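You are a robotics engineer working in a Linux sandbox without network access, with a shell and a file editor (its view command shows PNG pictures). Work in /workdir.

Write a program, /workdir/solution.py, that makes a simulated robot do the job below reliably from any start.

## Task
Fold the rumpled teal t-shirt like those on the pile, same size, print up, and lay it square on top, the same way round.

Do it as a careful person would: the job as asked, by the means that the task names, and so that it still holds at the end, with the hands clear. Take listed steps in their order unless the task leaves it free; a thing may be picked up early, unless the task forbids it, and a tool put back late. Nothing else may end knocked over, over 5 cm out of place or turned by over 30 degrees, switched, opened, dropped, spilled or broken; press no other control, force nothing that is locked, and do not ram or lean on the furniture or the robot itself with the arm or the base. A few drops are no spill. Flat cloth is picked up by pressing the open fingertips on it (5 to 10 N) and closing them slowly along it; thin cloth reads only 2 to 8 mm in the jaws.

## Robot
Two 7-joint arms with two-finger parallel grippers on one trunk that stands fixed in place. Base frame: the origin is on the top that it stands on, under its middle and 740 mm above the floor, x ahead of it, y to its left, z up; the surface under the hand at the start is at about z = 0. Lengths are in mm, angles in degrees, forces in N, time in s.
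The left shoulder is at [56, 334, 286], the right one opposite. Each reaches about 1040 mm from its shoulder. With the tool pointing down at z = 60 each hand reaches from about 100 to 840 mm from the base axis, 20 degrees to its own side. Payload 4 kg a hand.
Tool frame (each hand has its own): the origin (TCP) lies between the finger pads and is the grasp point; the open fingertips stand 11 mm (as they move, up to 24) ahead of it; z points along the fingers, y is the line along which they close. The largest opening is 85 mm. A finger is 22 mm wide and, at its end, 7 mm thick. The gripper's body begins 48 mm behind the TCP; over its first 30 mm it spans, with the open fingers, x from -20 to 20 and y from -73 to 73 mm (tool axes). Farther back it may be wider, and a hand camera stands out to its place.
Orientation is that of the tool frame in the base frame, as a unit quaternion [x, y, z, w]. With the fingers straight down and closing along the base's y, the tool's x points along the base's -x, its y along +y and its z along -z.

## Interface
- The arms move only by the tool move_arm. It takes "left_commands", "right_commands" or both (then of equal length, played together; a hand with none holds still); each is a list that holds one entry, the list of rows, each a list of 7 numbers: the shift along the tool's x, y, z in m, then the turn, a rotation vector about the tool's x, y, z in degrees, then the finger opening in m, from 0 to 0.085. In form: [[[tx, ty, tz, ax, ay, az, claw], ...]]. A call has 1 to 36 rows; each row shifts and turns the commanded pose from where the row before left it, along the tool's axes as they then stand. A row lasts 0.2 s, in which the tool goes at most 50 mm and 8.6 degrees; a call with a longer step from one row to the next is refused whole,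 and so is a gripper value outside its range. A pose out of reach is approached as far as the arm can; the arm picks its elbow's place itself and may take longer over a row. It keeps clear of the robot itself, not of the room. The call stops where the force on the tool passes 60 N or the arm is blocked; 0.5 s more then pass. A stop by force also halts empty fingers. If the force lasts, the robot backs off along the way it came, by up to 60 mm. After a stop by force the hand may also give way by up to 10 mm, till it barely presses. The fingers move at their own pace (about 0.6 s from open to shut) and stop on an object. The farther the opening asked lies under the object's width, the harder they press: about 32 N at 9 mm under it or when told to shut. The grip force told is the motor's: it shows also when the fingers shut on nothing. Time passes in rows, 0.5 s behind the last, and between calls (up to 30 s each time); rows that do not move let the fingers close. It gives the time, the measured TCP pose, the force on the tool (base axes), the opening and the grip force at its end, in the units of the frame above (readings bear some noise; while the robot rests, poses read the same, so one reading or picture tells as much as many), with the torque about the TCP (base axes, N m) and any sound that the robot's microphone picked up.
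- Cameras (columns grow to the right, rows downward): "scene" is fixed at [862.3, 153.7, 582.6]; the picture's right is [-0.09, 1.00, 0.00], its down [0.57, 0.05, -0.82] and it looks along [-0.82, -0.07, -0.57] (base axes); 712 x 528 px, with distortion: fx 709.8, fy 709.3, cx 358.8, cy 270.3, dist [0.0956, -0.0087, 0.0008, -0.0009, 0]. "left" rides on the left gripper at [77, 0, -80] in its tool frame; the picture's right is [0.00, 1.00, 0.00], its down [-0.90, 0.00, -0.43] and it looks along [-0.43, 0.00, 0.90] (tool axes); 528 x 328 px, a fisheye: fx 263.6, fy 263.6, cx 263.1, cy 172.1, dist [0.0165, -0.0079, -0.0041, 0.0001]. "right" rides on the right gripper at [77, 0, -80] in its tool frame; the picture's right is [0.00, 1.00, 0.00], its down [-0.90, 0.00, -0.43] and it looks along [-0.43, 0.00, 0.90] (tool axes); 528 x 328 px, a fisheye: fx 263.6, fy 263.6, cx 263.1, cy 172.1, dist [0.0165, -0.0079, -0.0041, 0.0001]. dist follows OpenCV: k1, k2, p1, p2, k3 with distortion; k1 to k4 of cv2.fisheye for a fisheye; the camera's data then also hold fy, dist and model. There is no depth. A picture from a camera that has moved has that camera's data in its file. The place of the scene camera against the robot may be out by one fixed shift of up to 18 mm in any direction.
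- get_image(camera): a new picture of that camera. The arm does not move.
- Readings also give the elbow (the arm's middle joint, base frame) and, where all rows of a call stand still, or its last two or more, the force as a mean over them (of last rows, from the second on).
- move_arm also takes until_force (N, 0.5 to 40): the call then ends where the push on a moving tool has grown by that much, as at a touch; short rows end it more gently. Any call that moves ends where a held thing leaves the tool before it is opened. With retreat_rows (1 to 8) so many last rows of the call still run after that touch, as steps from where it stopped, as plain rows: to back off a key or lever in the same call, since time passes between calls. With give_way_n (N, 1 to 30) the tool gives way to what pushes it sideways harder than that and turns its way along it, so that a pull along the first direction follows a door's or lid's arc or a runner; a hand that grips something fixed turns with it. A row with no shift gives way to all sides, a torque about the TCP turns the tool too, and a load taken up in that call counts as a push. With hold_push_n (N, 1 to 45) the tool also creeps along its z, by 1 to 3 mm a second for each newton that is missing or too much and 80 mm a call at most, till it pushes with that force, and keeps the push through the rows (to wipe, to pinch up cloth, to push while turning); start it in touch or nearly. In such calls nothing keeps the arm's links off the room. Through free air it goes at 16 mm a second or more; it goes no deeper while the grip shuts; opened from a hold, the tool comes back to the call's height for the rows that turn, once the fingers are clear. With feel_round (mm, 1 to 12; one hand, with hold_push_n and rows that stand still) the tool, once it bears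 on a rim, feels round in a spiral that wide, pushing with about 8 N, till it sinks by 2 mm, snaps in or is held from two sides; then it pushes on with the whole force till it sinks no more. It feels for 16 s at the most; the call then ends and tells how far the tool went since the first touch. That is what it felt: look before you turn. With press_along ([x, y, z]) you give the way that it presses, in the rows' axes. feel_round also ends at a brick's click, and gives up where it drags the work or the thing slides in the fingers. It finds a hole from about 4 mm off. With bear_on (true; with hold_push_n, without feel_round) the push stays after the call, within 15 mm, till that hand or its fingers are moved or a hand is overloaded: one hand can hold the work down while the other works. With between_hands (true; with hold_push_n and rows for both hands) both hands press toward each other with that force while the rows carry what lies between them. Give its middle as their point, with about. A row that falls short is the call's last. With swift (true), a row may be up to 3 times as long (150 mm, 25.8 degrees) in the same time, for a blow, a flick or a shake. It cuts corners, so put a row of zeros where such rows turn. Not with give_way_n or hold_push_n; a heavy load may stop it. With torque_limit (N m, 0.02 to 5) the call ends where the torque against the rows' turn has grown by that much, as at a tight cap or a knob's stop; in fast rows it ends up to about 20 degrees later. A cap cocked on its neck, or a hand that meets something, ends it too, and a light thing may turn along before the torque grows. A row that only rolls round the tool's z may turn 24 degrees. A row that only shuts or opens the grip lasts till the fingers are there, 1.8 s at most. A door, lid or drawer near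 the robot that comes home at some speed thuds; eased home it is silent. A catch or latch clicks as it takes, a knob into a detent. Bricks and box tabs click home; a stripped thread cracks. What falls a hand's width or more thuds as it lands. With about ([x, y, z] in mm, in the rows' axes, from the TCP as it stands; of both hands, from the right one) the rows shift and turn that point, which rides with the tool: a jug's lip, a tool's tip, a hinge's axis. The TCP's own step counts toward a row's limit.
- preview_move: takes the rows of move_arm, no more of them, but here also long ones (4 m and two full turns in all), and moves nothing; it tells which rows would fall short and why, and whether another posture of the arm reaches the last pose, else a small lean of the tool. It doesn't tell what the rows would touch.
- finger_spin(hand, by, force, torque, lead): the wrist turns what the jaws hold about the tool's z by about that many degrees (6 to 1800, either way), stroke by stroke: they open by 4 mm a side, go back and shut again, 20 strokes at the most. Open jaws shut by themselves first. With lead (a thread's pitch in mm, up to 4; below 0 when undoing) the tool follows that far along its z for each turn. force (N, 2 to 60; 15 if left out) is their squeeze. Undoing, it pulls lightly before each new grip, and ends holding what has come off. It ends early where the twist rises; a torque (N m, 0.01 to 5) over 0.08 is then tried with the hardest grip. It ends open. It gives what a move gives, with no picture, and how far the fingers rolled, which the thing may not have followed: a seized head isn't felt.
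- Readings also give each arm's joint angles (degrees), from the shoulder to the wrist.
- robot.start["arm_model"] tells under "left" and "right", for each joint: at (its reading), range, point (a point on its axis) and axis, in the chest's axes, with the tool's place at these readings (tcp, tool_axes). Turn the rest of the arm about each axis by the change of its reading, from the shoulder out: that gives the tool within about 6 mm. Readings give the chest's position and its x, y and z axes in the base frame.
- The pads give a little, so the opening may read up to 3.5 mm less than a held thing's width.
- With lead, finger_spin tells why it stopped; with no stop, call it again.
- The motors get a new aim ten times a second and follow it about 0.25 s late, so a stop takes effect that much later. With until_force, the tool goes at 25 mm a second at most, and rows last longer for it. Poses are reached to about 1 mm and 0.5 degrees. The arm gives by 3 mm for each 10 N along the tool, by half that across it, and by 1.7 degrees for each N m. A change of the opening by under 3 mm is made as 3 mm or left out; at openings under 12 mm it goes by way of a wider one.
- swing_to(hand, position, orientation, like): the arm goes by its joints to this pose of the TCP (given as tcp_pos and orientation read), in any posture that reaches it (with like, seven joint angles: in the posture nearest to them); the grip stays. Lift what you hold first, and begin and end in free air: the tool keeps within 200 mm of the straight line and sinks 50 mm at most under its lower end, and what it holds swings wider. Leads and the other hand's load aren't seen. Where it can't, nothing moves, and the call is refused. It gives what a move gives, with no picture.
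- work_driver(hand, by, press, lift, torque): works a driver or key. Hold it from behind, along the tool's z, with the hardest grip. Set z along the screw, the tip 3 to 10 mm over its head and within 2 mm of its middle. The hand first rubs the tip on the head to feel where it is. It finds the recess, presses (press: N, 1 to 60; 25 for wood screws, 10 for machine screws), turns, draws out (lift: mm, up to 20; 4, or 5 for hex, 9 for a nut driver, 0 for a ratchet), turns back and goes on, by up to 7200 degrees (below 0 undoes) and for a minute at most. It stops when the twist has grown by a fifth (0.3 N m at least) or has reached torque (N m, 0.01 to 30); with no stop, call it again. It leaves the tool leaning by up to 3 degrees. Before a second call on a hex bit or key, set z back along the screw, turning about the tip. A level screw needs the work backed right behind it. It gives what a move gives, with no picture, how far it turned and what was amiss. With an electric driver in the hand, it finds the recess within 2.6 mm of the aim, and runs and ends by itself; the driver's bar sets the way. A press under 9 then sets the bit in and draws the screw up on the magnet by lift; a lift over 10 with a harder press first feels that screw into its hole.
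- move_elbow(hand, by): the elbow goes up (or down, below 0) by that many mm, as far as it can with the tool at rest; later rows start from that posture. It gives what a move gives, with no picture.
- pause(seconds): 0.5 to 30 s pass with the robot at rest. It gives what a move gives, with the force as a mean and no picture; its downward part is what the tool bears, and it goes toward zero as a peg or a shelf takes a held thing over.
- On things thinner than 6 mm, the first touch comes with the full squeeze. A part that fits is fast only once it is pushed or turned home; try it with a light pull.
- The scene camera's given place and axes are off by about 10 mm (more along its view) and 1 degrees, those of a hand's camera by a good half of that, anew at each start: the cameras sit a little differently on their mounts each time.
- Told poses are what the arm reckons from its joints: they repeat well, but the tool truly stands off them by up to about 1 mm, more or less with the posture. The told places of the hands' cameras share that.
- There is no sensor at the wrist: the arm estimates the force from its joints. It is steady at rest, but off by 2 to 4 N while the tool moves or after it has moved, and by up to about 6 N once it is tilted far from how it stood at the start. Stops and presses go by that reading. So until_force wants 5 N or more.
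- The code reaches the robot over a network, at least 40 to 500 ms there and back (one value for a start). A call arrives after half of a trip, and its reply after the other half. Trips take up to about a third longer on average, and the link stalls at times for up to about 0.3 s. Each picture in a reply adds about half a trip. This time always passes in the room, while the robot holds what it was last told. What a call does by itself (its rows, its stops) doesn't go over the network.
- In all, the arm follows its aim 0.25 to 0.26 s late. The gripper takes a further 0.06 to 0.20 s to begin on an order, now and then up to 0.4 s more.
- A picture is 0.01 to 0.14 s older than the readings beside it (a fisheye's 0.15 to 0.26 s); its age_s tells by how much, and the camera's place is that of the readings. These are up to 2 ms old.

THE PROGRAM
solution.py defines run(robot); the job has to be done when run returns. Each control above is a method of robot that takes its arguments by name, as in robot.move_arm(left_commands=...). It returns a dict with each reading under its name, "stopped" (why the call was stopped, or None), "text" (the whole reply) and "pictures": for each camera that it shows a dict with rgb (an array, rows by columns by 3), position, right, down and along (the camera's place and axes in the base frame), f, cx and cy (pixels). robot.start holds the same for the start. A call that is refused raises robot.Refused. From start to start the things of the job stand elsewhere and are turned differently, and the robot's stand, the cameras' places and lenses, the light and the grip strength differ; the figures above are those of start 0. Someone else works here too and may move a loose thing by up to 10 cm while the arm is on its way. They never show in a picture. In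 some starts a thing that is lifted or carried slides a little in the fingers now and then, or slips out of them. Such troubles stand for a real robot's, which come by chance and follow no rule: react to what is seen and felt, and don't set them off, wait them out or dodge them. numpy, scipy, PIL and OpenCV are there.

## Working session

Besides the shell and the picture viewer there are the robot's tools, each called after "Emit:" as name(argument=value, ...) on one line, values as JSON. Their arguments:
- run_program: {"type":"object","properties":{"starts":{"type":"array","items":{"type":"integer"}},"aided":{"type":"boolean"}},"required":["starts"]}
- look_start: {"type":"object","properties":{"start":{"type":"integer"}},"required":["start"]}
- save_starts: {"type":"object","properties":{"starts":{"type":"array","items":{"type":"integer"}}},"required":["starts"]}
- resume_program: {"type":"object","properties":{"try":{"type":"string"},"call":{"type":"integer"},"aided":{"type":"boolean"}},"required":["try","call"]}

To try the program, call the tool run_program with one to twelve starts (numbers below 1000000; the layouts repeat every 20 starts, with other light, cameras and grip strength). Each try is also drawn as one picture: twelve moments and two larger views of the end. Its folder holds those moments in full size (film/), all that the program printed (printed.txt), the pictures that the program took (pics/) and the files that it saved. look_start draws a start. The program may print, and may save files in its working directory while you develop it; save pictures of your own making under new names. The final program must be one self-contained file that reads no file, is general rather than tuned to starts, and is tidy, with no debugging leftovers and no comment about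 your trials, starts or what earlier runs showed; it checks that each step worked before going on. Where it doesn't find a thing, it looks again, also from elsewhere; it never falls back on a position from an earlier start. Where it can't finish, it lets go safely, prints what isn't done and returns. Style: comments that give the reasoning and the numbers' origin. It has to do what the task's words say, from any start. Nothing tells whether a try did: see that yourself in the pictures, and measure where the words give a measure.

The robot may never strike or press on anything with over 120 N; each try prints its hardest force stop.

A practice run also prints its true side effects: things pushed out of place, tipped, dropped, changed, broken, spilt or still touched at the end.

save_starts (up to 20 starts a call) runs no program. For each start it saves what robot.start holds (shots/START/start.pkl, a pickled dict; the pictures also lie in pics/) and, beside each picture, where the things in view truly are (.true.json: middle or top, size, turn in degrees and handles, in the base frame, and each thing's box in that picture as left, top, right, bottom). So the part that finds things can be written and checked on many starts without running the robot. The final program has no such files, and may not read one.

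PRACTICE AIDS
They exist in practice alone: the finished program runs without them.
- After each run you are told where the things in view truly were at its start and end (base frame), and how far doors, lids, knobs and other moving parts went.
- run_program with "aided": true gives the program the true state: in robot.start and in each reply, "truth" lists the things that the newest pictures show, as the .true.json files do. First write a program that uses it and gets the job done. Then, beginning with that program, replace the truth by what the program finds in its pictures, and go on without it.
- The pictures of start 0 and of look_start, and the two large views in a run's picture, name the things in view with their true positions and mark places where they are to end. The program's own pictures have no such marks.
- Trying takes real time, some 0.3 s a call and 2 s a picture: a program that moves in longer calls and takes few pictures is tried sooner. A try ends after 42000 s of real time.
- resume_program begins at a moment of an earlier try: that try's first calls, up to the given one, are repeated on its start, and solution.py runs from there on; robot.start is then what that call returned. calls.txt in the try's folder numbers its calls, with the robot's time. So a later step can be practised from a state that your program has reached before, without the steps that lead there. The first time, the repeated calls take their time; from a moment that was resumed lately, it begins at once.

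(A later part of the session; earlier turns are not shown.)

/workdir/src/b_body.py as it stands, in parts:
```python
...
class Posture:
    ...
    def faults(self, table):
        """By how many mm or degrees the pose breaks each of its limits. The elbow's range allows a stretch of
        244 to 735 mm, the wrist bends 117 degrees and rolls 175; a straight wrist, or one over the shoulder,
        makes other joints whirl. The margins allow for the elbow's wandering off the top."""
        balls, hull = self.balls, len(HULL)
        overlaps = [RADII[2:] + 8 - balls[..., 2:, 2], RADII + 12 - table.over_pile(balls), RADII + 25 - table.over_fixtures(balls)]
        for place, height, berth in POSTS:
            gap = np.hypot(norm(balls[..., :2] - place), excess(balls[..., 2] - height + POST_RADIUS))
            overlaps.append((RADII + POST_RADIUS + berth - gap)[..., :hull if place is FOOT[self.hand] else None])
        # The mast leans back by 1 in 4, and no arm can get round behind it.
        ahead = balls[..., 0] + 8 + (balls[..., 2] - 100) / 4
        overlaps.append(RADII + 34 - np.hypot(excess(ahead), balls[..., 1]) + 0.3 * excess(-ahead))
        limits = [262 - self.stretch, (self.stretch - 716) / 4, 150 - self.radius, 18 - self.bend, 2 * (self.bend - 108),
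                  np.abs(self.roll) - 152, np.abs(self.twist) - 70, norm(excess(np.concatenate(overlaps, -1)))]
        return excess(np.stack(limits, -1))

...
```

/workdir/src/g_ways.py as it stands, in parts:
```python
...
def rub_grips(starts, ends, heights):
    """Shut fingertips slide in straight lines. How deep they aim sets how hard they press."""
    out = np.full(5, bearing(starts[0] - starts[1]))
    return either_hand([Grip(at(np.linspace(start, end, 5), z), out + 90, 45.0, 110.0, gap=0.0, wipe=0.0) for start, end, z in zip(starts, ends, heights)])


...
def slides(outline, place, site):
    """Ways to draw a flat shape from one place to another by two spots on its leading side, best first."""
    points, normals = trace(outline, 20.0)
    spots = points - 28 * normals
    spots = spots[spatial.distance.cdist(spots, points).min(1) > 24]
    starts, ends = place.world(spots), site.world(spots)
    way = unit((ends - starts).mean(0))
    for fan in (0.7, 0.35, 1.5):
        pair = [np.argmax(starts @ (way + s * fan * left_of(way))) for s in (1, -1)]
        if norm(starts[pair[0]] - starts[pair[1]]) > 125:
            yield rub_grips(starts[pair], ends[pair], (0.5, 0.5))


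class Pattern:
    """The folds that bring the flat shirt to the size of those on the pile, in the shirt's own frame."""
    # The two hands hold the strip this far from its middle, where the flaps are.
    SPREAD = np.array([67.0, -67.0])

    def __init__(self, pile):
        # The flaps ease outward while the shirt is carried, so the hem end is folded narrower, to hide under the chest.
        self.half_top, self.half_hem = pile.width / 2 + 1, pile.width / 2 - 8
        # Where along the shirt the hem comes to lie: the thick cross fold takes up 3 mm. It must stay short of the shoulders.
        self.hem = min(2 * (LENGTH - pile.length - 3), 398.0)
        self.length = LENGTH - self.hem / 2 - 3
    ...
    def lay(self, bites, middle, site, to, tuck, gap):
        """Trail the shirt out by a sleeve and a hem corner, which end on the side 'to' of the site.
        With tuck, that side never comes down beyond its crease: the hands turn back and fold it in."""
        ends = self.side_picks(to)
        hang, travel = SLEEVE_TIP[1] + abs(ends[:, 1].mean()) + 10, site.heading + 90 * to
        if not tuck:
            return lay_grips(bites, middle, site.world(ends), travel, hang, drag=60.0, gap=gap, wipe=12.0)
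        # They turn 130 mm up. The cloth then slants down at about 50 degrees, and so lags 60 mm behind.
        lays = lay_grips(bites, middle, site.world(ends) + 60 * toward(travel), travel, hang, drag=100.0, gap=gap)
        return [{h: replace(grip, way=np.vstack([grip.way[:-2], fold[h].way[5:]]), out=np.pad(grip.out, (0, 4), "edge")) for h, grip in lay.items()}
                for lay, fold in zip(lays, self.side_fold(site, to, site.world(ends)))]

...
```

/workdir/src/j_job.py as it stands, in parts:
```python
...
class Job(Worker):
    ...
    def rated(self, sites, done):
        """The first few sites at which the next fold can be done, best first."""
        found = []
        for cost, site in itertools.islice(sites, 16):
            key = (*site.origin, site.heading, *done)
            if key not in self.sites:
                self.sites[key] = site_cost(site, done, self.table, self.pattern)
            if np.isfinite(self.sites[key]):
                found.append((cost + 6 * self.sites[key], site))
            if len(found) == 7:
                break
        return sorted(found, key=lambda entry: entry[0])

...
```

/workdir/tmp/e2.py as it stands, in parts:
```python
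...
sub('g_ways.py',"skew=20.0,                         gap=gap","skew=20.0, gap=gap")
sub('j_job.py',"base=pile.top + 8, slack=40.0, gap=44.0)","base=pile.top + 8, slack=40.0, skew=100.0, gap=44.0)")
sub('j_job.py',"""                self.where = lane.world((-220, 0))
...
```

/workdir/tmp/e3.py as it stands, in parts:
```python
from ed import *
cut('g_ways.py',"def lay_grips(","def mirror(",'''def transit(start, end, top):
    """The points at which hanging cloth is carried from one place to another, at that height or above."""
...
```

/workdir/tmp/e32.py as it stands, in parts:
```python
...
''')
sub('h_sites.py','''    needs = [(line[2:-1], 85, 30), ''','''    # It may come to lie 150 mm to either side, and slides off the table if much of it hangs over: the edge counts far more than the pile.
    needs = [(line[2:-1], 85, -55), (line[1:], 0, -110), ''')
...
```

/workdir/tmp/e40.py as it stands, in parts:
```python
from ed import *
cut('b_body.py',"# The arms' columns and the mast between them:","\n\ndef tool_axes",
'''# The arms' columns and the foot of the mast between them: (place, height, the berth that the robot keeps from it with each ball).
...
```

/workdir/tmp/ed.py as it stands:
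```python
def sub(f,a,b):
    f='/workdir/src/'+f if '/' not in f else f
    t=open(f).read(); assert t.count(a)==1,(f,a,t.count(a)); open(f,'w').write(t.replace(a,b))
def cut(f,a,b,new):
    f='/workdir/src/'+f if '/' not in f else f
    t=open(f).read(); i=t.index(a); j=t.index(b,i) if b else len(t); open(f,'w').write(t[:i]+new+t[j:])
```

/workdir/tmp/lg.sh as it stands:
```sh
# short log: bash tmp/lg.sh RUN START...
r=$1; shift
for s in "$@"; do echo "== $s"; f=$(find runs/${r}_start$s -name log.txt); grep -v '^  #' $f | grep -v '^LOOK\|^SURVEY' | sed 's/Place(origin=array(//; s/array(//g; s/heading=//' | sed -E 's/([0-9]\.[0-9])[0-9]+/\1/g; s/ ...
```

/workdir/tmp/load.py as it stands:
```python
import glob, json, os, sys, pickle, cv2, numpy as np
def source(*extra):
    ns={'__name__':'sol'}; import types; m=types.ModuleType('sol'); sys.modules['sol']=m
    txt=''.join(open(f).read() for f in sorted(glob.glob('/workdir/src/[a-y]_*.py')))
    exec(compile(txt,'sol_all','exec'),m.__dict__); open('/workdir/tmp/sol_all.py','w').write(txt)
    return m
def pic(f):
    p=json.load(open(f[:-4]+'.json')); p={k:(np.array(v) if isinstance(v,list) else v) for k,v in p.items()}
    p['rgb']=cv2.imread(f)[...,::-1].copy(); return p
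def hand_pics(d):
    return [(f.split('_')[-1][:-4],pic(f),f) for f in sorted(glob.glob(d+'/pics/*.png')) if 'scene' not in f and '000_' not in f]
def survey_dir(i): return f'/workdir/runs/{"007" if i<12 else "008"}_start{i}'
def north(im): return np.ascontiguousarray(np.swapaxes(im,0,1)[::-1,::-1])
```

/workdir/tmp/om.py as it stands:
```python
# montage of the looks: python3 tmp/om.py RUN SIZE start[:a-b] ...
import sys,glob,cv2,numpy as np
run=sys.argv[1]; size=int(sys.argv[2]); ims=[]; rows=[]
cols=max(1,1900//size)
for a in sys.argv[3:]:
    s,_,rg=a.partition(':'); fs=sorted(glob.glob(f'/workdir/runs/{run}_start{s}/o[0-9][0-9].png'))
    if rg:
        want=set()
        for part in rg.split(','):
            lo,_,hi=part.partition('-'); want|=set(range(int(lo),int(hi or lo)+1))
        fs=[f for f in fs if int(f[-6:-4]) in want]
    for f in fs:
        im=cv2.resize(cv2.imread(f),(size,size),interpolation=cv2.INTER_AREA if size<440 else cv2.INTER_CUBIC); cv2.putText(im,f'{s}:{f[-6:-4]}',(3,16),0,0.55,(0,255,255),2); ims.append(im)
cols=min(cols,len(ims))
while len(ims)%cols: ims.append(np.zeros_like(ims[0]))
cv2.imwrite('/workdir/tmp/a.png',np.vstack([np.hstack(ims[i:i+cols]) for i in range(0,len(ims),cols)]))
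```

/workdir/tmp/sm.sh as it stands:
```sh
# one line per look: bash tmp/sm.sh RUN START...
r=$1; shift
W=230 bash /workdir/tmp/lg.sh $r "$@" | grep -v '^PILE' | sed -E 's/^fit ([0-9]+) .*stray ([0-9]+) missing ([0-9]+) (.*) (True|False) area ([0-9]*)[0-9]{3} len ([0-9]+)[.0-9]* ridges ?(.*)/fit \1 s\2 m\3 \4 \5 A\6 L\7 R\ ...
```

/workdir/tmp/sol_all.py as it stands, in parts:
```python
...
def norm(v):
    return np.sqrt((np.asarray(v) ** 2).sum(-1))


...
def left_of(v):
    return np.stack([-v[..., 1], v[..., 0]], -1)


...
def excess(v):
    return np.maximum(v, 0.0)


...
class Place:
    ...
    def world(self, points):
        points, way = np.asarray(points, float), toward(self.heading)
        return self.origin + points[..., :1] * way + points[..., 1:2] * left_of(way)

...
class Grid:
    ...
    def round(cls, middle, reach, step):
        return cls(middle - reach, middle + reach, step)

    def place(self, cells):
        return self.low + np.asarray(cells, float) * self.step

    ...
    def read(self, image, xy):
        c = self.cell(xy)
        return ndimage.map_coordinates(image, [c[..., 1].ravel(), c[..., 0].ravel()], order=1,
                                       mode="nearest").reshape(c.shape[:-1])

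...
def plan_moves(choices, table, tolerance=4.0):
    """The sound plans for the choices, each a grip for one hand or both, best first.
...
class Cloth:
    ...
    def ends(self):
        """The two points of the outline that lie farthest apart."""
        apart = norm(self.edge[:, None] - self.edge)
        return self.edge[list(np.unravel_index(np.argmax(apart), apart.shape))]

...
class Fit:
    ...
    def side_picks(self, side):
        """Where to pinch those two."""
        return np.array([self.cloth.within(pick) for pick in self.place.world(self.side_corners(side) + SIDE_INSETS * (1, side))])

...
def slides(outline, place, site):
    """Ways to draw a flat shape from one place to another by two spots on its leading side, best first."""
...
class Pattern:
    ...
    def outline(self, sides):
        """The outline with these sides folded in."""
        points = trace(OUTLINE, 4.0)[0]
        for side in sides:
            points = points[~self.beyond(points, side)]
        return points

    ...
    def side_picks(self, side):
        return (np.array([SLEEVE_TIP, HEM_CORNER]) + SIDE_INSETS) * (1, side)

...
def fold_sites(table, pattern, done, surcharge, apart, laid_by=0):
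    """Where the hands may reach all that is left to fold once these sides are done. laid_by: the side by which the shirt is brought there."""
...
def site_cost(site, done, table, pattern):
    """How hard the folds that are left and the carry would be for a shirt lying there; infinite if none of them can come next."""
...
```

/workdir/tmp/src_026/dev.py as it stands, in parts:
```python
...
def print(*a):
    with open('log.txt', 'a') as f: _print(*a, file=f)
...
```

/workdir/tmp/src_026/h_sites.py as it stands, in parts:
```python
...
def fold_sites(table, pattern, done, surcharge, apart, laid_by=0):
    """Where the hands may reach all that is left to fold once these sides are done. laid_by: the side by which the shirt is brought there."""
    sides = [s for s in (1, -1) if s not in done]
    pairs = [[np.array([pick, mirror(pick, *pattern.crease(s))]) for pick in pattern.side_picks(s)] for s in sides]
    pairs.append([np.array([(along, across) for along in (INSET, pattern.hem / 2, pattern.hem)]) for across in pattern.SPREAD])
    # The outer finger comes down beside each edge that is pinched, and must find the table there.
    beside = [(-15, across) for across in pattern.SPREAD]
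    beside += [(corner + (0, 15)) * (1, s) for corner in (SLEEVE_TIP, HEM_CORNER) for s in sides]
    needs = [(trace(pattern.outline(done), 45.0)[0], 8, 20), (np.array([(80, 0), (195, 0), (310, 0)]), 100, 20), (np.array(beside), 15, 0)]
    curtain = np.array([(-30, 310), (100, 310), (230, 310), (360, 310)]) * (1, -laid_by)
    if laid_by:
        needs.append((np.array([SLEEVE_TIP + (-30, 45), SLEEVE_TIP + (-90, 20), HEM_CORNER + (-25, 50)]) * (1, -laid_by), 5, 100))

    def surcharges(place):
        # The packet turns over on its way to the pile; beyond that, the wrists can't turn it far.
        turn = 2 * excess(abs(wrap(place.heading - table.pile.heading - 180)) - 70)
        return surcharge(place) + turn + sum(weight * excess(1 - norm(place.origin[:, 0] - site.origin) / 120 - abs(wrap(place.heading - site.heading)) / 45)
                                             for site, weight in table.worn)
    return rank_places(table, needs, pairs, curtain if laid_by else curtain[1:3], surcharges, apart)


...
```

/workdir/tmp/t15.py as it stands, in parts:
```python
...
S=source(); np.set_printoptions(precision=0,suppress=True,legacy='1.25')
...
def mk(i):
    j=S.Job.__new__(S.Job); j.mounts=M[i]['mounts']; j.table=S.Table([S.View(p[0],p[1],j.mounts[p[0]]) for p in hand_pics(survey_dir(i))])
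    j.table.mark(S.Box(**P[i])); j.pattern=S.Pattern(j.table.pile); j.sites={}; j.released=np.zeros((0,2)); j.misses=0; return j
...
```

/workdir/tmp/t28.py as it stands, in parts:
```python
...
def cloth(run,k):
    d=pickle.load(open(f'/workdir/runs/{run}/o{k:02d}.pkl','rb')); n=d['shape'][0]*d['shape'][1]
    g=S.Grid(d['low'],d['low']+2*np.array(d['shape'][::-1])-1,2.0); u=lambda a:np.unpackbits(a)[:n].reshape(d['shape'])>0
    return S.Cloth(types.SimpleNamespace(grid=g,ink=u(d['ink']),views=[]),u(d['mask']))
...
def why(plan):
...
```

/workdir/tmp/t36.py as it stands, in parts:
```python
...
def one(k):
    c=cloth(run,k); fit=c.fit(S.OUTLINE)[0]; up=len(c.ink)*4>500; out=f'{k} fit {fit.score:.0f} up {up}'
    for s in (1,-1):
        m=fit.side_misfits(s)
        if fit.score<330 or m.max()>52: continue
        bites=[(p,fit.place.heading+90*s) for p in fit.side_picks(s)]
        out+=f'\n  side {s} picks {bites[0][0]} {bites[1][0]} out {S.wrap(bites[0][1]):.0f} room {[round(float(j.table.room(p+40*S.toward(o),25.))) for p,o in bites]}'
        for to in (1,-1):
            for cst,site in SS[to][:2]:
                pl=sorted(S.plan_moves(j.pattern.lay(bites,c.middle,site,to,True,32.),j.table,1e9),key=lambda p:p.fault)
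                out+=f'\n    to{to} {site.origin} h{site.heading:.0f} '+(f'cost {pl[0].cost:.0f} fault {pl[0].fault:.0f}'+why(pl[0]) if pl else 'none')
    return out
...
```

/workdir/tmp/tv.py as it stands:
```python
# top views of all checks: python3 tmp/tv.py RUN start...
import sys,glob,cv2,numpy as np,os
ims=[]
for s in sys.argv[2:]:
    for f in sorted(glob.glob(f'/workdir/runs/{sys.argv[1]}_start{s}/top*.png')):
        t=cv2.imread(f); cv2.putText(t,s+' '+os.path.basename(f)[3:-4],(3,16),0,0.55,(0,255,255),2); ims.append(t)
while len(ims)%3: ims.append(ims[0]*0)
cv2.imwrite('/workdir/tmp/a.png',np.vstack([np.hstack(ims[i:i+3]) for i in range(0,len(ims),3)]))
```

View /workdir/tmp/a.png

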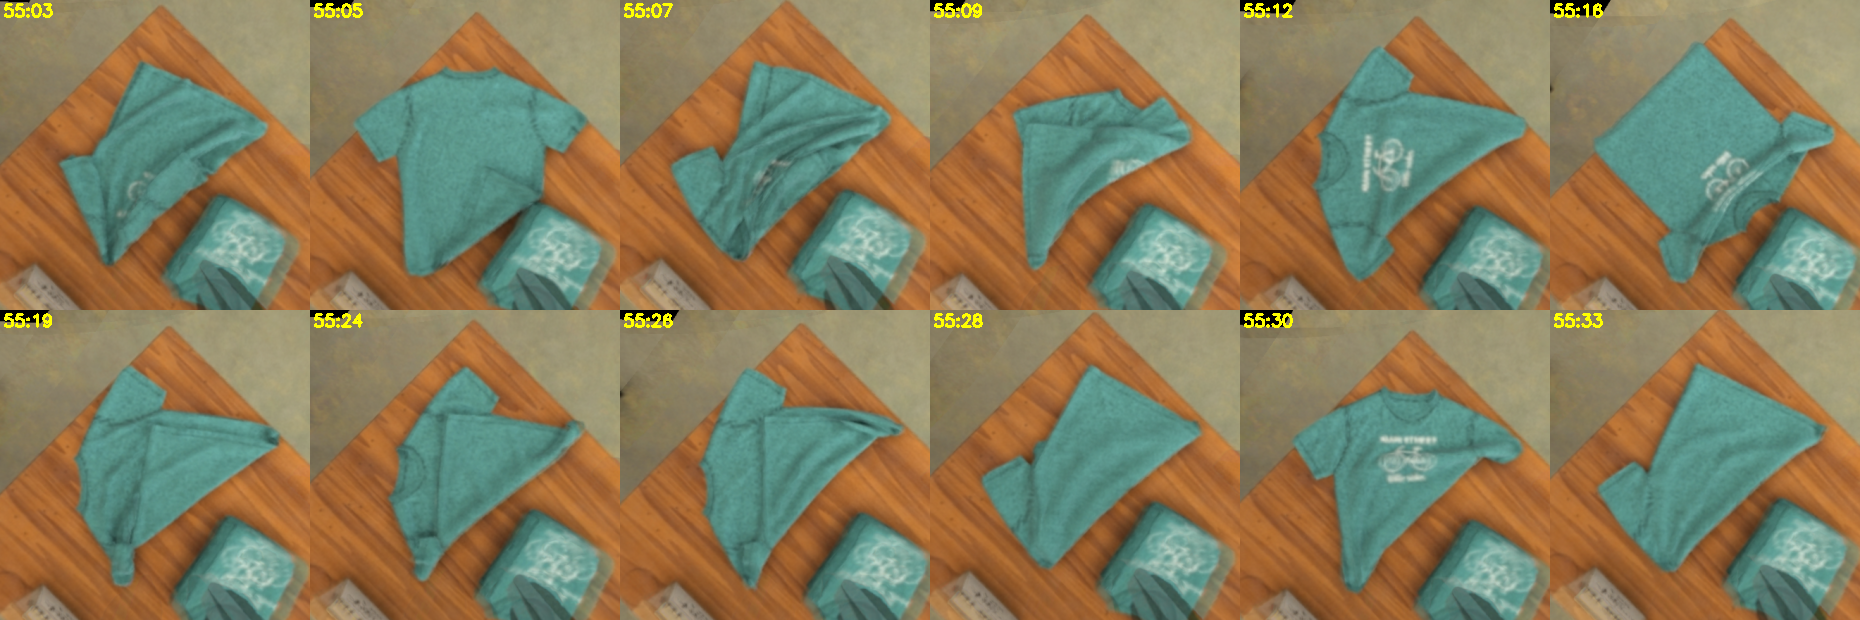

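```bash
cd /workdir/tmp && python3 - <<'EOF'
from ed import *
sub('b_body.py',"(self.stretch - 716) / 4, 150","np.maximum((self.stretch - 716) / 4, self.stretch - 725), 150")
sub('g_ways.py',"travel, hang, drag=100.0, gap=gap)","travel, hang - 20, drag=100.0, gap=gap)")
EOF
sed -i 's/SS\[to\]\[:2\]/SS[to][:7]/; s/if pl else .none.)/if pl else "")/' t36.py; python3 - <<'EOF'
t=open('/workdir/tmp/t36.py').read()
t=t.replace("""                out+=f'\\n    to{to} {site.origin} h{site.heading:.0f} '+(f'cost {pl[0].cost:.0f} fault {pl[0].fault:.0f}'+why(pl[0]) if pl else "")""","""                if pl: out+=f' | to{to} h{site.heading:.0f} c{pl[0].cost:.0f} f{pl[0].fault:.1f}'+why(pl[0])""")
open('/workdir/tmp/t36.py','w').write(t)
EOF
export OMP_NUM_THREADS=1; time python3 t36.py 15 026_start55 3 5 7 12 16 19 28 30 36
```

```text
3 fit 595 up True
  side -1 picks [459. 511.] [659. 345.] out 65 room [98, 77] | to1 h318 c86 f16.1 r:far@12=8 | to1 h324 c87 f16.1 r:far@12=8 | to1 h336 c21 f6.0 r:far@1=3 | to1 h318 c309 f37.8 r:far@12=38 | to1 h324 c385 f44.0 r:far@12=44 | to1 h318 c515 f56.4 r:far@12=56 | to1 h138 c225 f34.1 r:far@8=34 | to-1 h108 c19 f4.9 r:far@1=3 | to-1 h114 c27 f7.9 l:bend@8=8 | to-1 h120 c38 f11.8 l:bend@8=12 r:far@1=3 | to-1 h120 c18 f5.1 r:far@1=3 | to-1 h126 c19 f5.1 r:far@1=3 | to-1 h126 c26 f6.8 l:bend@8=7 r:far@1=3
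5 fit 974 up False
  side 1 picks [561. 559.] [263. 439.] out 93 room [2, 44] | to1 h336 c12 f1.3 | to1 h138 c272 f41.3 r:far@8=41 | to-1 h108 c15 f2.2 | to-1 h114 c28 f7.6 l:bend@8=8 | to-1 h120 c40 f11.6 l:bend@8=12 | to-1 h120 c12 f1.4 | to-1 h126 c16 f1.5 | to-1 h126 c18 f6.1 l:bend@8=6
7 fit 626 up True
  side -1 picks [445. 539.] [649. 367.] out 66 room [89, 69] | to1 h336 c29 f9.4 r:far@1=4 | to1 h138 c203 f34.2 r:far@8=34 | to-1 h108 c25 f8.5 r:far@1=3 | to-1 h114 c32 f8.5 l:bend@8=8 r:far@1=3 | to-1 h120 c43 f11.5 l:bend@8=12 r:far@1=3 | to-1 h120 c25 f8.2 r:far@1=3 | to-1 h126 c26 f8.5 r:far@1=3 | to-1 h126 c31 f8.4 l:bend@8=6 r:far@1=3
12 fit 821 up True
  side -1 picks [717. 399.] [565. 105.] out -7 room [10, 30] | to1 h336 c5 f0.2 | to1 h138 c229 f38.2 r:far@8=38 | to-1 h108 c1 f2.1 | to-1 h114 c9 f7.7 l:bend@8=8 | to-1 h120 c21 f11.5 l:bend@8=12 | to-1 h120 c2 f0.2 | to-1 h126 c3 f0.3 | to-1 h126 c8 f6.2 l:bend@8=6
16 fit 806 up True
  side 1 picks [557. 125.] [727. 401.] out -45 room [42, 27] | to1 h318 c20 f9.5 r:far@12=9 | to1 h324 c14 f7.8 r:far@12=8 | to1 h336 c187 f34.1 r:far@12=34 | to1 h318 c208 f37.7 r:far@12=38 | to1 h324 c299 f45.4 r:far@12=45 | to1 h318 c479 f51.3 r:far@12=51 | to1 h138 c1804 f51.8 r:far@8=52 clash@14=44 | to-1 h120 c1866 f56.6 r:far@12=57 l:bend@6=36 clash@11=56 | to-1 h126 c3864 f73.7 r:far@12=74 l:twist@11=50 clash@5=64 | to-1 h126 c2826 f70.7 r:far@12=71 l:bend@6=47 clash@8=57
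  side -1 picks [267. 427.] [543. 587.] out 135 room [47, 22] | to1 h318 c23 f8.1 r:far@12=8 | to1 h324 c25 f7.5 r:far@12=7 | to1 h336 c180 f33.9 r:far@12=34 | to1 h318 c213 f37.9 r:far@12=38 | to1 h324 c333 f41.5 r:far@12=41 | to1 h318 c553 f54.5 r:far@12=55 l:roll@0=6 clash@3=11 | to1 h138 c5485 f82.4 r:far@8=67 l:far@8=21 clash@6=82 | to-1 h120 c3390 f59.5 r:far@12=55 l:bend@8=60 clash@11=58 | to-1 h126 c2662 f75.1 r:far@12=75 l:twist@11=53 clash@11=57 | to-1 h126 c2743 f73.8 r:far@12=74 l:bend@6=44 clash@5=62
19 fit 621 up False
  side -1 picks [695. 401.] [557. 101.] out -0 room [21, 36] | to1 h336 c4 f0.3 | to1 h138 c302 f37.5 l:roll@12=12 r:far@8=38 | to-1 h108 c1 f2.1 | to-1 h114 c9 f7.7 l:bend@8=8 | to-1 h120 c20 f11.5 l:bend@8=12 | to-1 h120 c2 f0.2 | to-1 h126 c3 f0.3 | to-1 h126 c8 f6.2 l:bend@8=6
28 fit 765 up False
  side -1 picks [443. 535.] [665. 313.] out 62 room [92, 94] | to1 h336 c15 f2.9 | to1 h138 c193 f34.2 r:far@8=34 | to-1 h108 c12 f2.9 | to-1 h114 c19 f7.6 l:bend@8=8 | to-1 h120 c30 f11.5 l:bend@8=12 | to-1 h120 c12 f2.9 | to-1 h126 c13 f3.0 | to-1 h126 c18 f6.1 l:bend@8=6 r:far@1=3
30 fit 730 up True
  side 1 picks [567. 551.] [271. 433.] out 91 room [5, 56] | to1 h336 c11 f1.2 | to1 h138 c422 f39.5 r:far@8=39 clash@3=12 | to-1 h108 c19 f2.2 | to-1 h114 c23 f7.7 l:bend@8=8 | to-1 h120 c34 f11.5 l:bend@8=12 | to-1 h120 c15 f1.5 | to-1 h126 c16 f1.5 | to-1 h126 c24 f6.0 l:bend@8=6
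36 fit 1036 up False
  side 1 picks [553.  98.] [733. 334.] out -55 room [25, 63] | to1 h318 c18 f8.9 r:far@12=9 | to1 h324 c17 f7.6 r:far@12=8 | to1 h336 c167 f33.5 r:far@12=33 | to1 h318 c208 f37.7 r:far@12=38 | to1 h324 c301 f45.4 r:far@12=45 | to1 h318 c476 f51.2 r:far@12=51 | to1 h138 c2679 f66.6 r:far@8=67 l:bend@6=24 clash@9=64 | to-1 h120 c2879 f64.8 r:far@12=62 l:bend@10=51 clash@11=65 | to-1 h126 c2457 f74.6 r:far@12=75 l:twist@11=52 clash@11=52 | to-1 h126 c3821 f84.5 r:far@12=85 l:twist@11=52 clash@8=63
  side -1 picks [305. 468.] [577. 546.] out 125 room [47, 19] | to1 h318 c25 f8.1 r:far@12=8 | to1 h324 c24 f7.6 r:far@12=8 | to1 h336 c525 f33.2 r:far@1=30 | to1 h318 c214 f37.6 r:far@12=38 | to1 h324 c349 f41.1 r:far@12=41 | to1 h318 c472 f55.5 r:far@12=56 | to1 h138 c617 f33.2 r:far@1=30 | to-1 h108 c521 f33.2 r:far@1=30 | to-1 h114 c531 f33.2 l:bend@8=8 r:far@1=30 | to-1 h120 c537 f33.2 l:bend@8=12 r:far@1=31 | to-1 h120 c520 f33.2 r:far@1=30 | to-1 h126 c520 f33.2 r:far@1=30 | to-1 h126 c526 f33.2 l:bend@8=6 r:far@1=30
real	1m11.754s
user	1m49.360s
sys	0m0.237s
```

```bash
cd /workdir/tmp && python3 - <<'EOF'
from ed import *
sub('h_sites.py',"""    # The outer finger comes down beside""","""    if laid_by in done:
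        pairs.append([[pick - (0, 60 * laid_by)] for pick in pattern.side_picks(laid_by)])
    # The outer finger comes down beside""")
EOF
rm sites15.pkl; python3 - <<'EOF'
t=open('/workdir/tmp/t36.py').read()
t=t.replace("if pl: out+=","if pl and pl[0].fault<12: out+=").replace("to{to} h{site","to{to} {site.origin}h{site")
open('/workdir/tmp/t36.py','w').write(t)
EOF
export OMP_NUM_THREADS=1; time python3 t36.py 15 026_start55 3 5 12 16 28 36; python3 -c "
import pickle
for r in pickle.load(open('sites15.pkl','rb')): print([(round(c),s['origin'].tolist(),s['heading']) for c,s in r])"
```

```text
3 fit 595 up True
  side -1 picks [459. 511.] [659. 345.] out 65 room [98, 77] | to1 [316. 496.]h336 c21 f6.0 r:far@1=3 | to1 [348. 464.]h324 c21 f6.1 r:far@1=3 | to-1 [604. 176.]h108 c19 f4.9 r:far@1=3 | to-1 [604. 224.]h114 c27 f7.9 l:bend@8=8 | to-1 [572. 128.]h96 c18 f5.2 | to-1 [668. 224.]h120 c18 f5.1 r:far@1=3 | to-1 [604. 272.]h120 c38 f11.8 l:bend@8=12 r:far@1=3
5 fit 974 up False
  side 1 picks [561. 559.] [263. 439.] out 93 room [2, 44] | to1 [316. 496.]h336 c12 f1.3 | to1 [348. 464.]h324 c13 f1.1 | to-1 [604. 176.]h108 c15 f2.2 | to-1 [604. 224.]h114 c28 f7.6 l:bend@8=8 | to-1 [572. 128.]h96 c17 f1.4 | to-1 [668. 224.]h120 c12 f1.4 | to-1 [604. 272.]h120 c40 f11.6 l:bend@8=12
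12 fit 821 up True
  side -1 picks [717. 399.] [565. 105.] out -7 room [10, 30] | to1 [316. 496.]h336 c5 f0.2 | to1 [348. 464.]h324 c3 f0.2 | to-1 [604. 176.]h108 c1 f2.1 | to-1 [604. 224.]h114 c9 f7.7 l:bend@8=8 | to-1 [572. 128.]h96 c0 f0.1 | to-1 [668. 224.]h120 c2 f0.2 | to-1 [604. 272.]h120 c21 f11.5 l:bend@8=12
16 fit 806 up True
  side 1 picks [557. 125.] [727. 401.] out -45 room [42, 27] | to1 [396. 464.]h318 c3 f1.0 | to1 [348. 464.]h324 c3 f0.7
  side -1 picks [267. 427.] [543. 587.] out 135 room [47, 22] | to1 [396. 464.]h318 c12 f1.1 | to1 [348. 464.]h324 c14 f2.2
28 fit 765 up False
  side -1 picks [443. 535.] [665. 313.] out 62 room [92, 94] | to1 [316. 496.]h336 c15 f2.9 | to1 [348. 464.]h324 c24 f4.9 l:roll@20=3 r:far@20=4 clash@20=5 | to-1 [604. 176.]h108 c12 f2.9 | to-1 [604. 224.]h114 c19 f7.6 l:bend@8=8 | to-1 [572. 128.]h96 c11 f3.0 | to-1 [668. 224.]h120 c12 f2.9 | to-1 [604. 272.]h120 c30 f11.5 l:bend@8=12
36 fit 1036 up False
  side 1 picks [553.  98.] [733. 334.] out -55 room [25, 63] | to1 [396. 464.]h318 c3 f1.0 | to1 [348. 464.]h324 c3 f0.7
  side -1 picks [305. 468.] [577. 546.] out 125 room [47, 19] | to1 [396. 464.]h318 c13 f1.1 | to1 [348. 464.]h324 c13 f0.8
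[(626, [396.0, 464.0], 318.0), (653, [316.0, 496.0], 336.0), (721, [428.0, 496.0], 318.0), (724, [364.0, 512.0], 330.0), (750, [348.0, 464.0], 324.0), (766, [572.0, 224.0], 144.0), (866, [588.0, 176.0], 138.0)]
[(705, [604.0, 176.0], 108.0), (757, [604.0, 224.0], 114.0), (788, [572.0, 128.0], 96.0), (864, [668.0, 224.0], 120.0), (1021, [604.0, 272.0], 120.0)]
real	1m31.549s
user	2m0.733s
sys	0m0.259s
```

```bash
cd /workdir && bash tmp/sm.sh 026 62 | cut -c1-2500; python3 tmp/tv.py 026 62; (export OMP_NUM_THREADS=1; cd tmp; sed -i 's#/workdir/tmp/a.png#/workdir/tmp/sites.png#' t15.py; nohup python3 t15.py > t15.out 2>&1 &)
```

```text
== 62 f268 >draw_out@40 f328 >spread@58 f629 >lay_flat@76 f967 >lay_flat@94 fit 1460 s0 m0 UP R4220 >lay_flat@112 fit 1041 s28 m10952 R1420 >lay_flat@130 fit 1261 s108 m0 R7092 >stroke@148 fit 1398 s0 m4 R6632 >stroke@165 fit 1422 s0 m0 R2752 >fold@182 fold[1] 1142 s 0 m36 >fold@199 fold[1,-1] 1035 s 0 m0 ref >slide@226 fold[1,-1] 999 s 0 m4 >fold@246 packet 218x181 skew -0.2 -1.1 >stack@274 CHECK 86 0.9 [10.9 1.1 3.6 14.9] 0.8 -2.6 [-26.9 0.1] T [[72,47],[73,-74],[26,59],[24,-45]] 100 the shirt does not lie square on the pile the shirt is not to be seen on the table >take_off@333 f262 >draw_out@351 f466 >spread@369 f857 >lay_flat@387 fit 1141 s0 m4344 UP R8368 >lay_flat@405 fit 1379 s0 m36 R3852 >stroke@423 fit 1277 s456 m0 R256 >fold@440 fold[1] 1117 s 60 m0 >fold@457 fold[1,-1] 1038 s 20 m0 ref the hands can't reach the next fold f406 >draw_out@493 f299 >draw_out@511 f319 >spread@529 f715 >lay_flat@547 f590 >draw_out@566 f279 >spread@584 f722 >lay_flat@602 fit 1113 s0 m7400 R12924 >stroke@620 fit 1117 s0 m5008 R9440 >stroke@637 fit 1112 s0 m2692 R7180 >stroke@654 fit 1032 s0 m3280 R3220 >stroke@671 fit 1016 s0 m5296 R3120 >stroke@688 fit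 971 s96 m4368 R1136 >lay_flat@705 fit 1325 s0 m48 R5336 >fold@723 fold[1] 1148 s 40 m4 >fold@740 fold[1,-1] 1033 s 0 m120 >slide@760 fold[1,-1] 1024 s 24 m24 >fold@780 packet 223x181 skew 6.1 1.2 >stack@808 CHECK 86 0.9 [14.2 -1.9 2.3 22.6] 0.9 -2.7 [-20.8 -4.5] T [[69,33],[63,-71],[64,18],[34,-59]] 95 the shirt does not lie square on the pile the shirt is not to be seen on the table >take_off@867 CAPPED 
```

View /workdir/tmp/a.png

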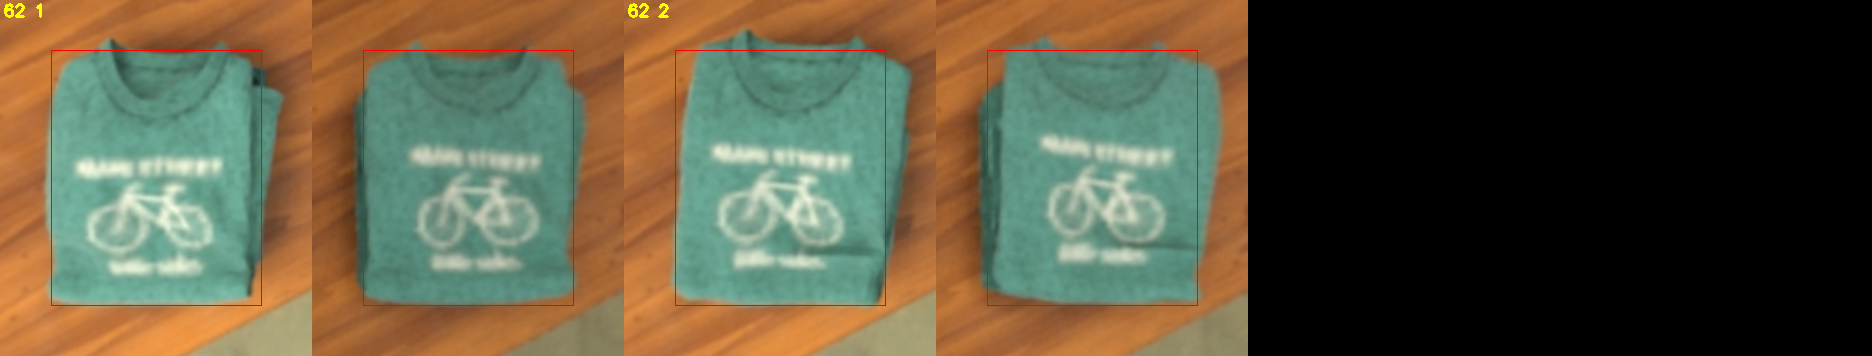

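```bash
cd /workdir && grep -n "LOOK\|HANDLE\|packet\|REFUSED\|fall short\|reach the" runs/026_start62/log.txt | sed -n '18,32p;48,56p;82,95p' | cut -c1-260; python3 tmp/om.py 026 380 62:11-14,22-24,41-43
```

```text
211:HANDLE fold call 182 11.1 2.9 {'left': ([63.0, -155.0], [321.0, -119.0, 13.0]), 'right': ([203.0, -433.0], [262.0, -425.0, 13.0])}
226:LOOK 10 call 196 middle [ 343.  -223.3]
231:HANDLE fold call 199 0.0 0.0 {'left': ([506.0, -103.0], [259.0, -122.0, 13.0]), 'right': ([450.0, -399.0], [361.0, -406.0, 13.0])}
246:LOOK 11 call 213 middle [ 292.6 -228.9]
249:   REFUSED swing_to it found no way there; nothing moved
250:   REFUSED swing_to it found no way there; nothing moved
254:   REFUSED swing_to it found no way there; nothing moved
258:   REFUSED swing_to it found no way there; nothing moved
261:  #223 preview_move left hand would fall short: row 18 (row 18: the arm would meet the other arm; short by 54.0 mm and 9.0 degrees; another posture of the arm reaches the last pose)
265:HANDLE slide call 226 0.1 0.0 {'left': ([340.0, -49.0], [419.0, -89.0, 0.0]), 'right': ([374.0, -402.0], [302.0, -424.0, 0.0])}
280:LOOK 12 call 240 middle [ 304.7 -234.8]
288:HANDLE fold call 246 29.1 5.9 {'right': ([181.0, -401.0], [290.0, -65.0, 22.0]), 'left': ([312.0, -431.0], [416.0, -108.0, 22.0])}
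315:LOOK 13 call 271 middle [ 333.6 -142.3]
316:packet Box(origin=array([ 334.8, -138.9]), heading=71.5047913126342, length=218.30627065780158, width=181.58816026456205, top=20.0) skew -0.2 -1.1 hem 391.6572570800781
320:HANDLE stack call 274 2.3 0.5 {'left': ([249.0, -185.0], [466.0, 154.0, 76.0]), 'right': ([376.0, -228.0], [404.0, 35.0, 76.0])}
544:LOOK 21 call 471 middle [ 279.6 -395.9]
548:  #474 preview_move right hand would fall short: row 16 (row 16: the arm would meet the other arm; short by 103.0 mm and 35.0 degrees; no clear posture reaches the last pose from here)
550:   REFUSED swing_to it found no way there; nothing moved
551:   REFUSED swing_to it found no way there; nothing moved
554:   REFUSED swing_to it found no way there; nothing moved
558:   REFUSED swing_to it found no way there; nothing moved
559:the hands can't reach the next fold
570:LOOK 22 call 490 middle [ 279.5 -396. ]
575:HANDLE draw_out call 493 0.3 0.1 {'right': ([354.0, -298.0], [156.0, 16.0, 10.0])}
844:HANDLE fold call 723 0.6 0.3 {'right': ([451.0, -64.0], [449.0, -315.0, 13.0]), 'left': ([143.0, -142.0], [142.0, -233.0, 13.0])}
859:LOOK 36 call 737 middle [ 338.3 -322.9]
864:HANDLE fold call 740 4.5 0.3 {'right': ([431.0, -507.0], [442.0, -239.0, 13.0]), 'left': ([151.0, -395.0], [154.0, -328.0, 13.0])}
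879:LOOK 37 call 754 middle [ 335.2 -276. ]
887:HANDLE slide call 760 0.1 0.0 {'left': ([166.0, -217.0], [201.0, -109.0, 0.0]), 'right': ([511.0, -219.0], [518.0, -245.0, 0.0])}
902:LOOK 38 call 774 middle [ 334.4 -231.8]
910:HANDLE fold call 780 8.5 0.4 {'left': ([177.0, -91.0], [505.0, -233.0, 22.0]), 'right': ([144.0, -223.0], [451.0, -356.0, 22.0])}
937:LOOK 39 call 805 middle [ 424.4 -273. ]
938:packet Box(origin=array([ 425.9, -273.4]), heading=340.20146805068237, length=223.92301233457823, width=181.53477444864606, top=20.0) skew 6.1 1.2 hem 390.4642639160156
942:HANDLE stack call 808 5.7 1.4 {'left': ([379.0, -185.0], [469.0, 152.0, 76.0]), 'right': ([334.0, -311.0], [406.0, 34.0, 76.0])}
1006:HANDLE take_off call 867 0.1 0.0 {'right': ([400.0, 113.0], [364.0, -496.0, 10.0])}
```

View /workdir/tmp/a.png

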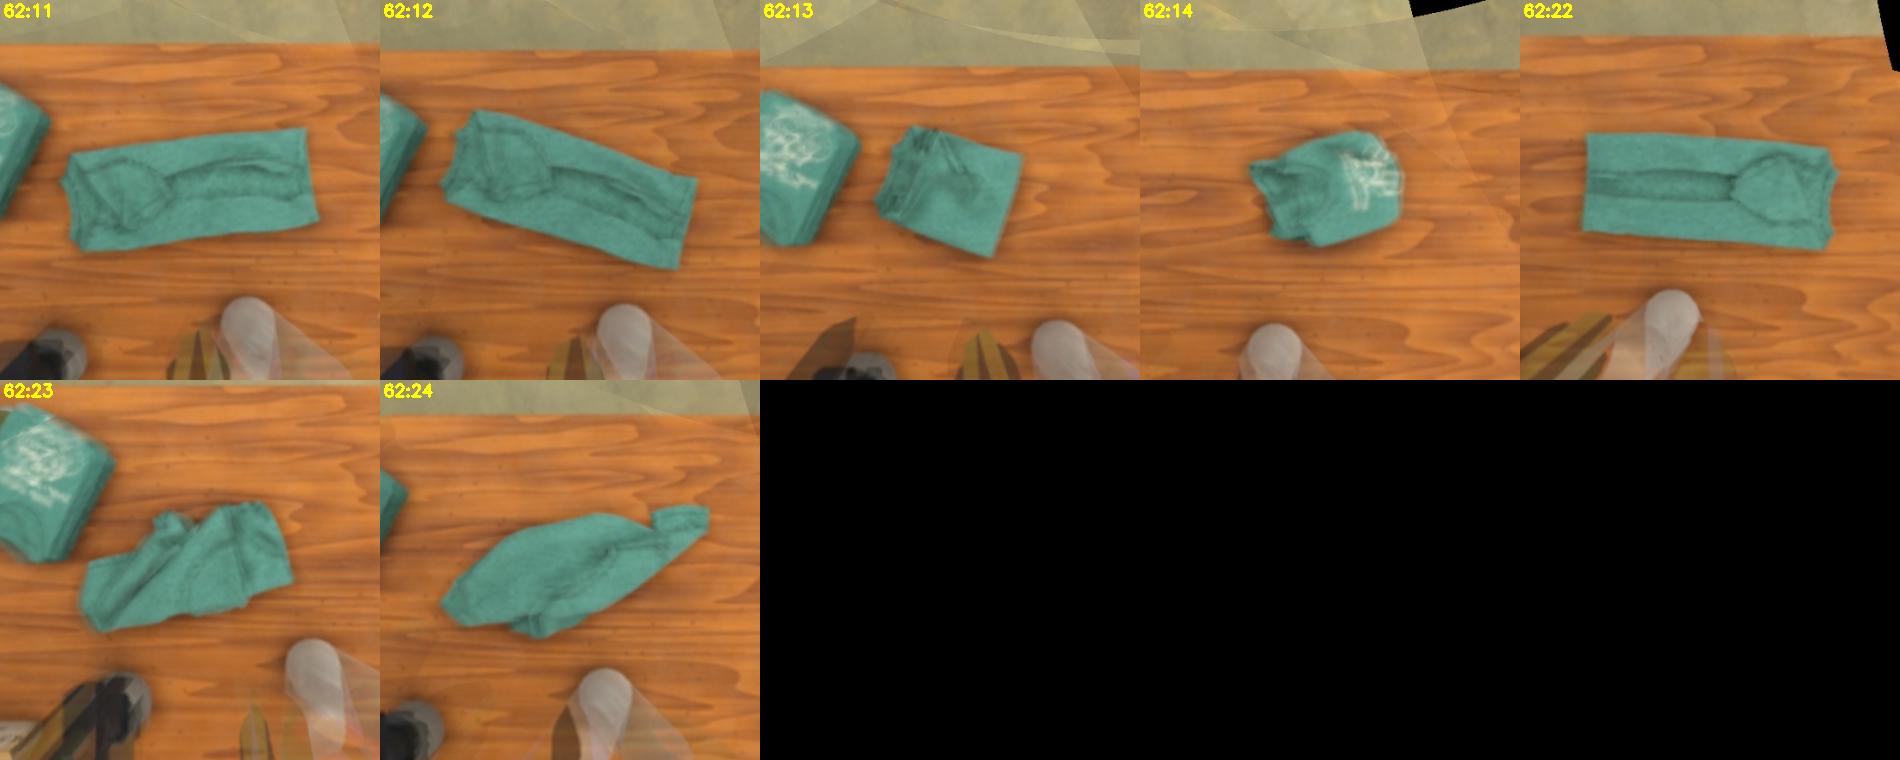

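```bash
cd /workdir/tmp && cat > t37.py <<'EOF'
import sys; sys.path.insert(0,'/workdir/tmp')
from t28 import *
import itertools
j=mk(int(sys.argv[1])); c=cloth(sys.argv[2],int(sys.argv[3])); done=[1,-1]; P=j.pattern
fit=c.fit(P.outline(done))[0]; print(fit.place,fit.score)
marks=np.array([(0,150),(0,-150),(S.LENGTH,150),(S.LENGTH,-150)])
def distance(place):
    moved=S.norm(place.world(marks)-fit.place.world(marks)).max(-1)
    return 0.7*moved+5*S.excess(moved-150)+10*S.excess(25-moved)
def one(a):
    cost,site=a; k=S.site_cost(site,done,j.table,P)
    return f'{cost:.0f} {site.origin} {site.heading:.0f} site {k:.1f} '+('' if k==np.inf else str([min([round(p.cost,1) for p in S.plan_moves(ch,j.table)],default=None) for ch in S.slides(P.outline(done),fit.place,site)]))
print('\n'.join(Pool(2).map(one,list(itertools.islice(S.fold_sites(j.table,P,done,distance,24.),40)),1)))
EOF
export OMP_NUM_THREADS=1; time python3 t37.py 2 026_start62 21; cat t15.out
```

```text
Place(origin=array([ 295., -186.]), heading=265.89933245066277) 1040.0814933727127
182 [300. -64.] 264 site 4.5 []
191 [284. -96.] 264 site 8.1 []
195 [316. -96.] 264 site 4.7 []
197 [332. -64.] 264 site 3.4 []
197 [268. -64.] 270 site 5.5 []
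201 [ 300. -128.] 264 site 9.2 []
206 [ 268. -128.] 264 site 11.9 [0.3]
208 [348. -96.] 258 site 5.4 []
208 [252. -96.] 270 site 11.3 []
210 [ 300. -160.] 264 site 8.7 []
212 [ 332. -128.] 258 site 5.6 []
213 [364. -64.] 264 site 1.5 []
220 [ 268. -160.] 264 site 14.2 [0.1, 0.2]
225 [ 332. -160.] 258 site 7.3 []
226 [380. -96.] 258 site 5.3 []
228 [236. -64.] 270 site 10.7 []
228 [ 364. -128.] 252 site 5.4 []
233 [ 364. -128.] 264 site 5.6 [0.0]
235 [ 284. -192.] 264 site 11.3 [0.1, 0.0]
240 [ 236. -144.] 270 site 14.8 [0.2]
241 [ 316. -192.] 258 site 10.0 [0.1, 0.1, 0.1]
242 [348. -96.] 270 site 4.0 [0.0]
244 [220. -96.] 276 site 13.2 []
244 [284. -96.] 276 site 5.2 []
244 [ 364. -160.] 252 site 6.4 []
245 [ 332. -128.] 270 site 6.0 [0.0]
246 [316. -32.] 264 site 2.6 []
247 [ 268. -128.] 276 site 7.6 []
249 [ 396. -128.] 252 site 12.0 []
252 [ 364. -160.] 264 site 6.5 [0.0, 0.0]
252 [ 348. -192.] 252 site 7.3 []
257 [ 236. -176.] 270 site 16.6 [0.1, 0.1, 0.1]
259 [ 396. -128.] 264 site 5.6 [0.0]
259 [ 268. -160.] 276 site 9.7 []
261 [412. -96.] 264 site 5.2 [0.0]
262 [ 396. -160.] 246 site 5.2 []
263 [ 332. -160.] 270 site 7.1 [0.0, 0.0]
264 [ 348. -192.] 264 site 8.2 [0.0, 0.0, 0.0]
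266 [ 300. -160.] 252 site 13.4 [0.3, 0.3]
267 [ 300. -128.] 276 site 7.0 []
real	2m44.449s
user	2m40.556s
sys	0m0.215s
```

```bash
cd /workdir/tmp && python3 - <<'EOF'
from ed import *
cut('g_ways.py',"    for fan in (0.7, 0.35, 1.5):","\n\nclass Pattern",
'''    # The two hands need 130 mm between them.
    crowded = np.where(spatial.distance.cdist(starts, starts) < 130, np.inf, 0.0)
    for fan in (0.7, 0.35, 1.5):
        leads = np.add.outer(*(starts @ (way + s * fan * left_of(way)) for s in (1, -1))) - crowded
        pair = list(np.unravel_index(np.argmax(leads), leads.shape))
        yield rub_grips(starts[pair], ends[pair], (0.5, 0.5))
''')
sub('j_job.py',"""        for cost, site in itertools.islice(sites, 16):
""","""        for count, (cost, site) in enumerate(itertools.islice(sites, 48)):
""")
sub('j_job.py',"            if len(found) == 7:","            if len(found) >= (7 if count < 16 else 2):")
EOF
sed -i 's/,40)),1)/,6)),1)/' t37.py; export OMP_NUM_THREADS=1; time python3 t37.py 2 026_start62 21; sleep 200; cat t15.out
```

```text
Place(origin=array([ 295., -186.]), heading=265.89933245066277) 1040.0814933727127
182 [300. -64.] 264 site 4.5 [0.0, 0.0, 0.0]
191 [284. -96.] 264 site 8.1 [0.4, 0.0, 0.4]
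195 [316. -96.] 264 site 4.7 [0.0, 0.0, 0.0]
197 [332. -64.] 264 site 3.4 [0.0, 0.0, 0.0]
197 [268. -64.] 270 site 5.5 [0.0, 0.0, 0.5]
201 [ 300. -128.] 264 site 9.2 [0.0, 0.0, 0.0]
real	0m53.578s
user	0m51.697s
sys	0m0.210s
```

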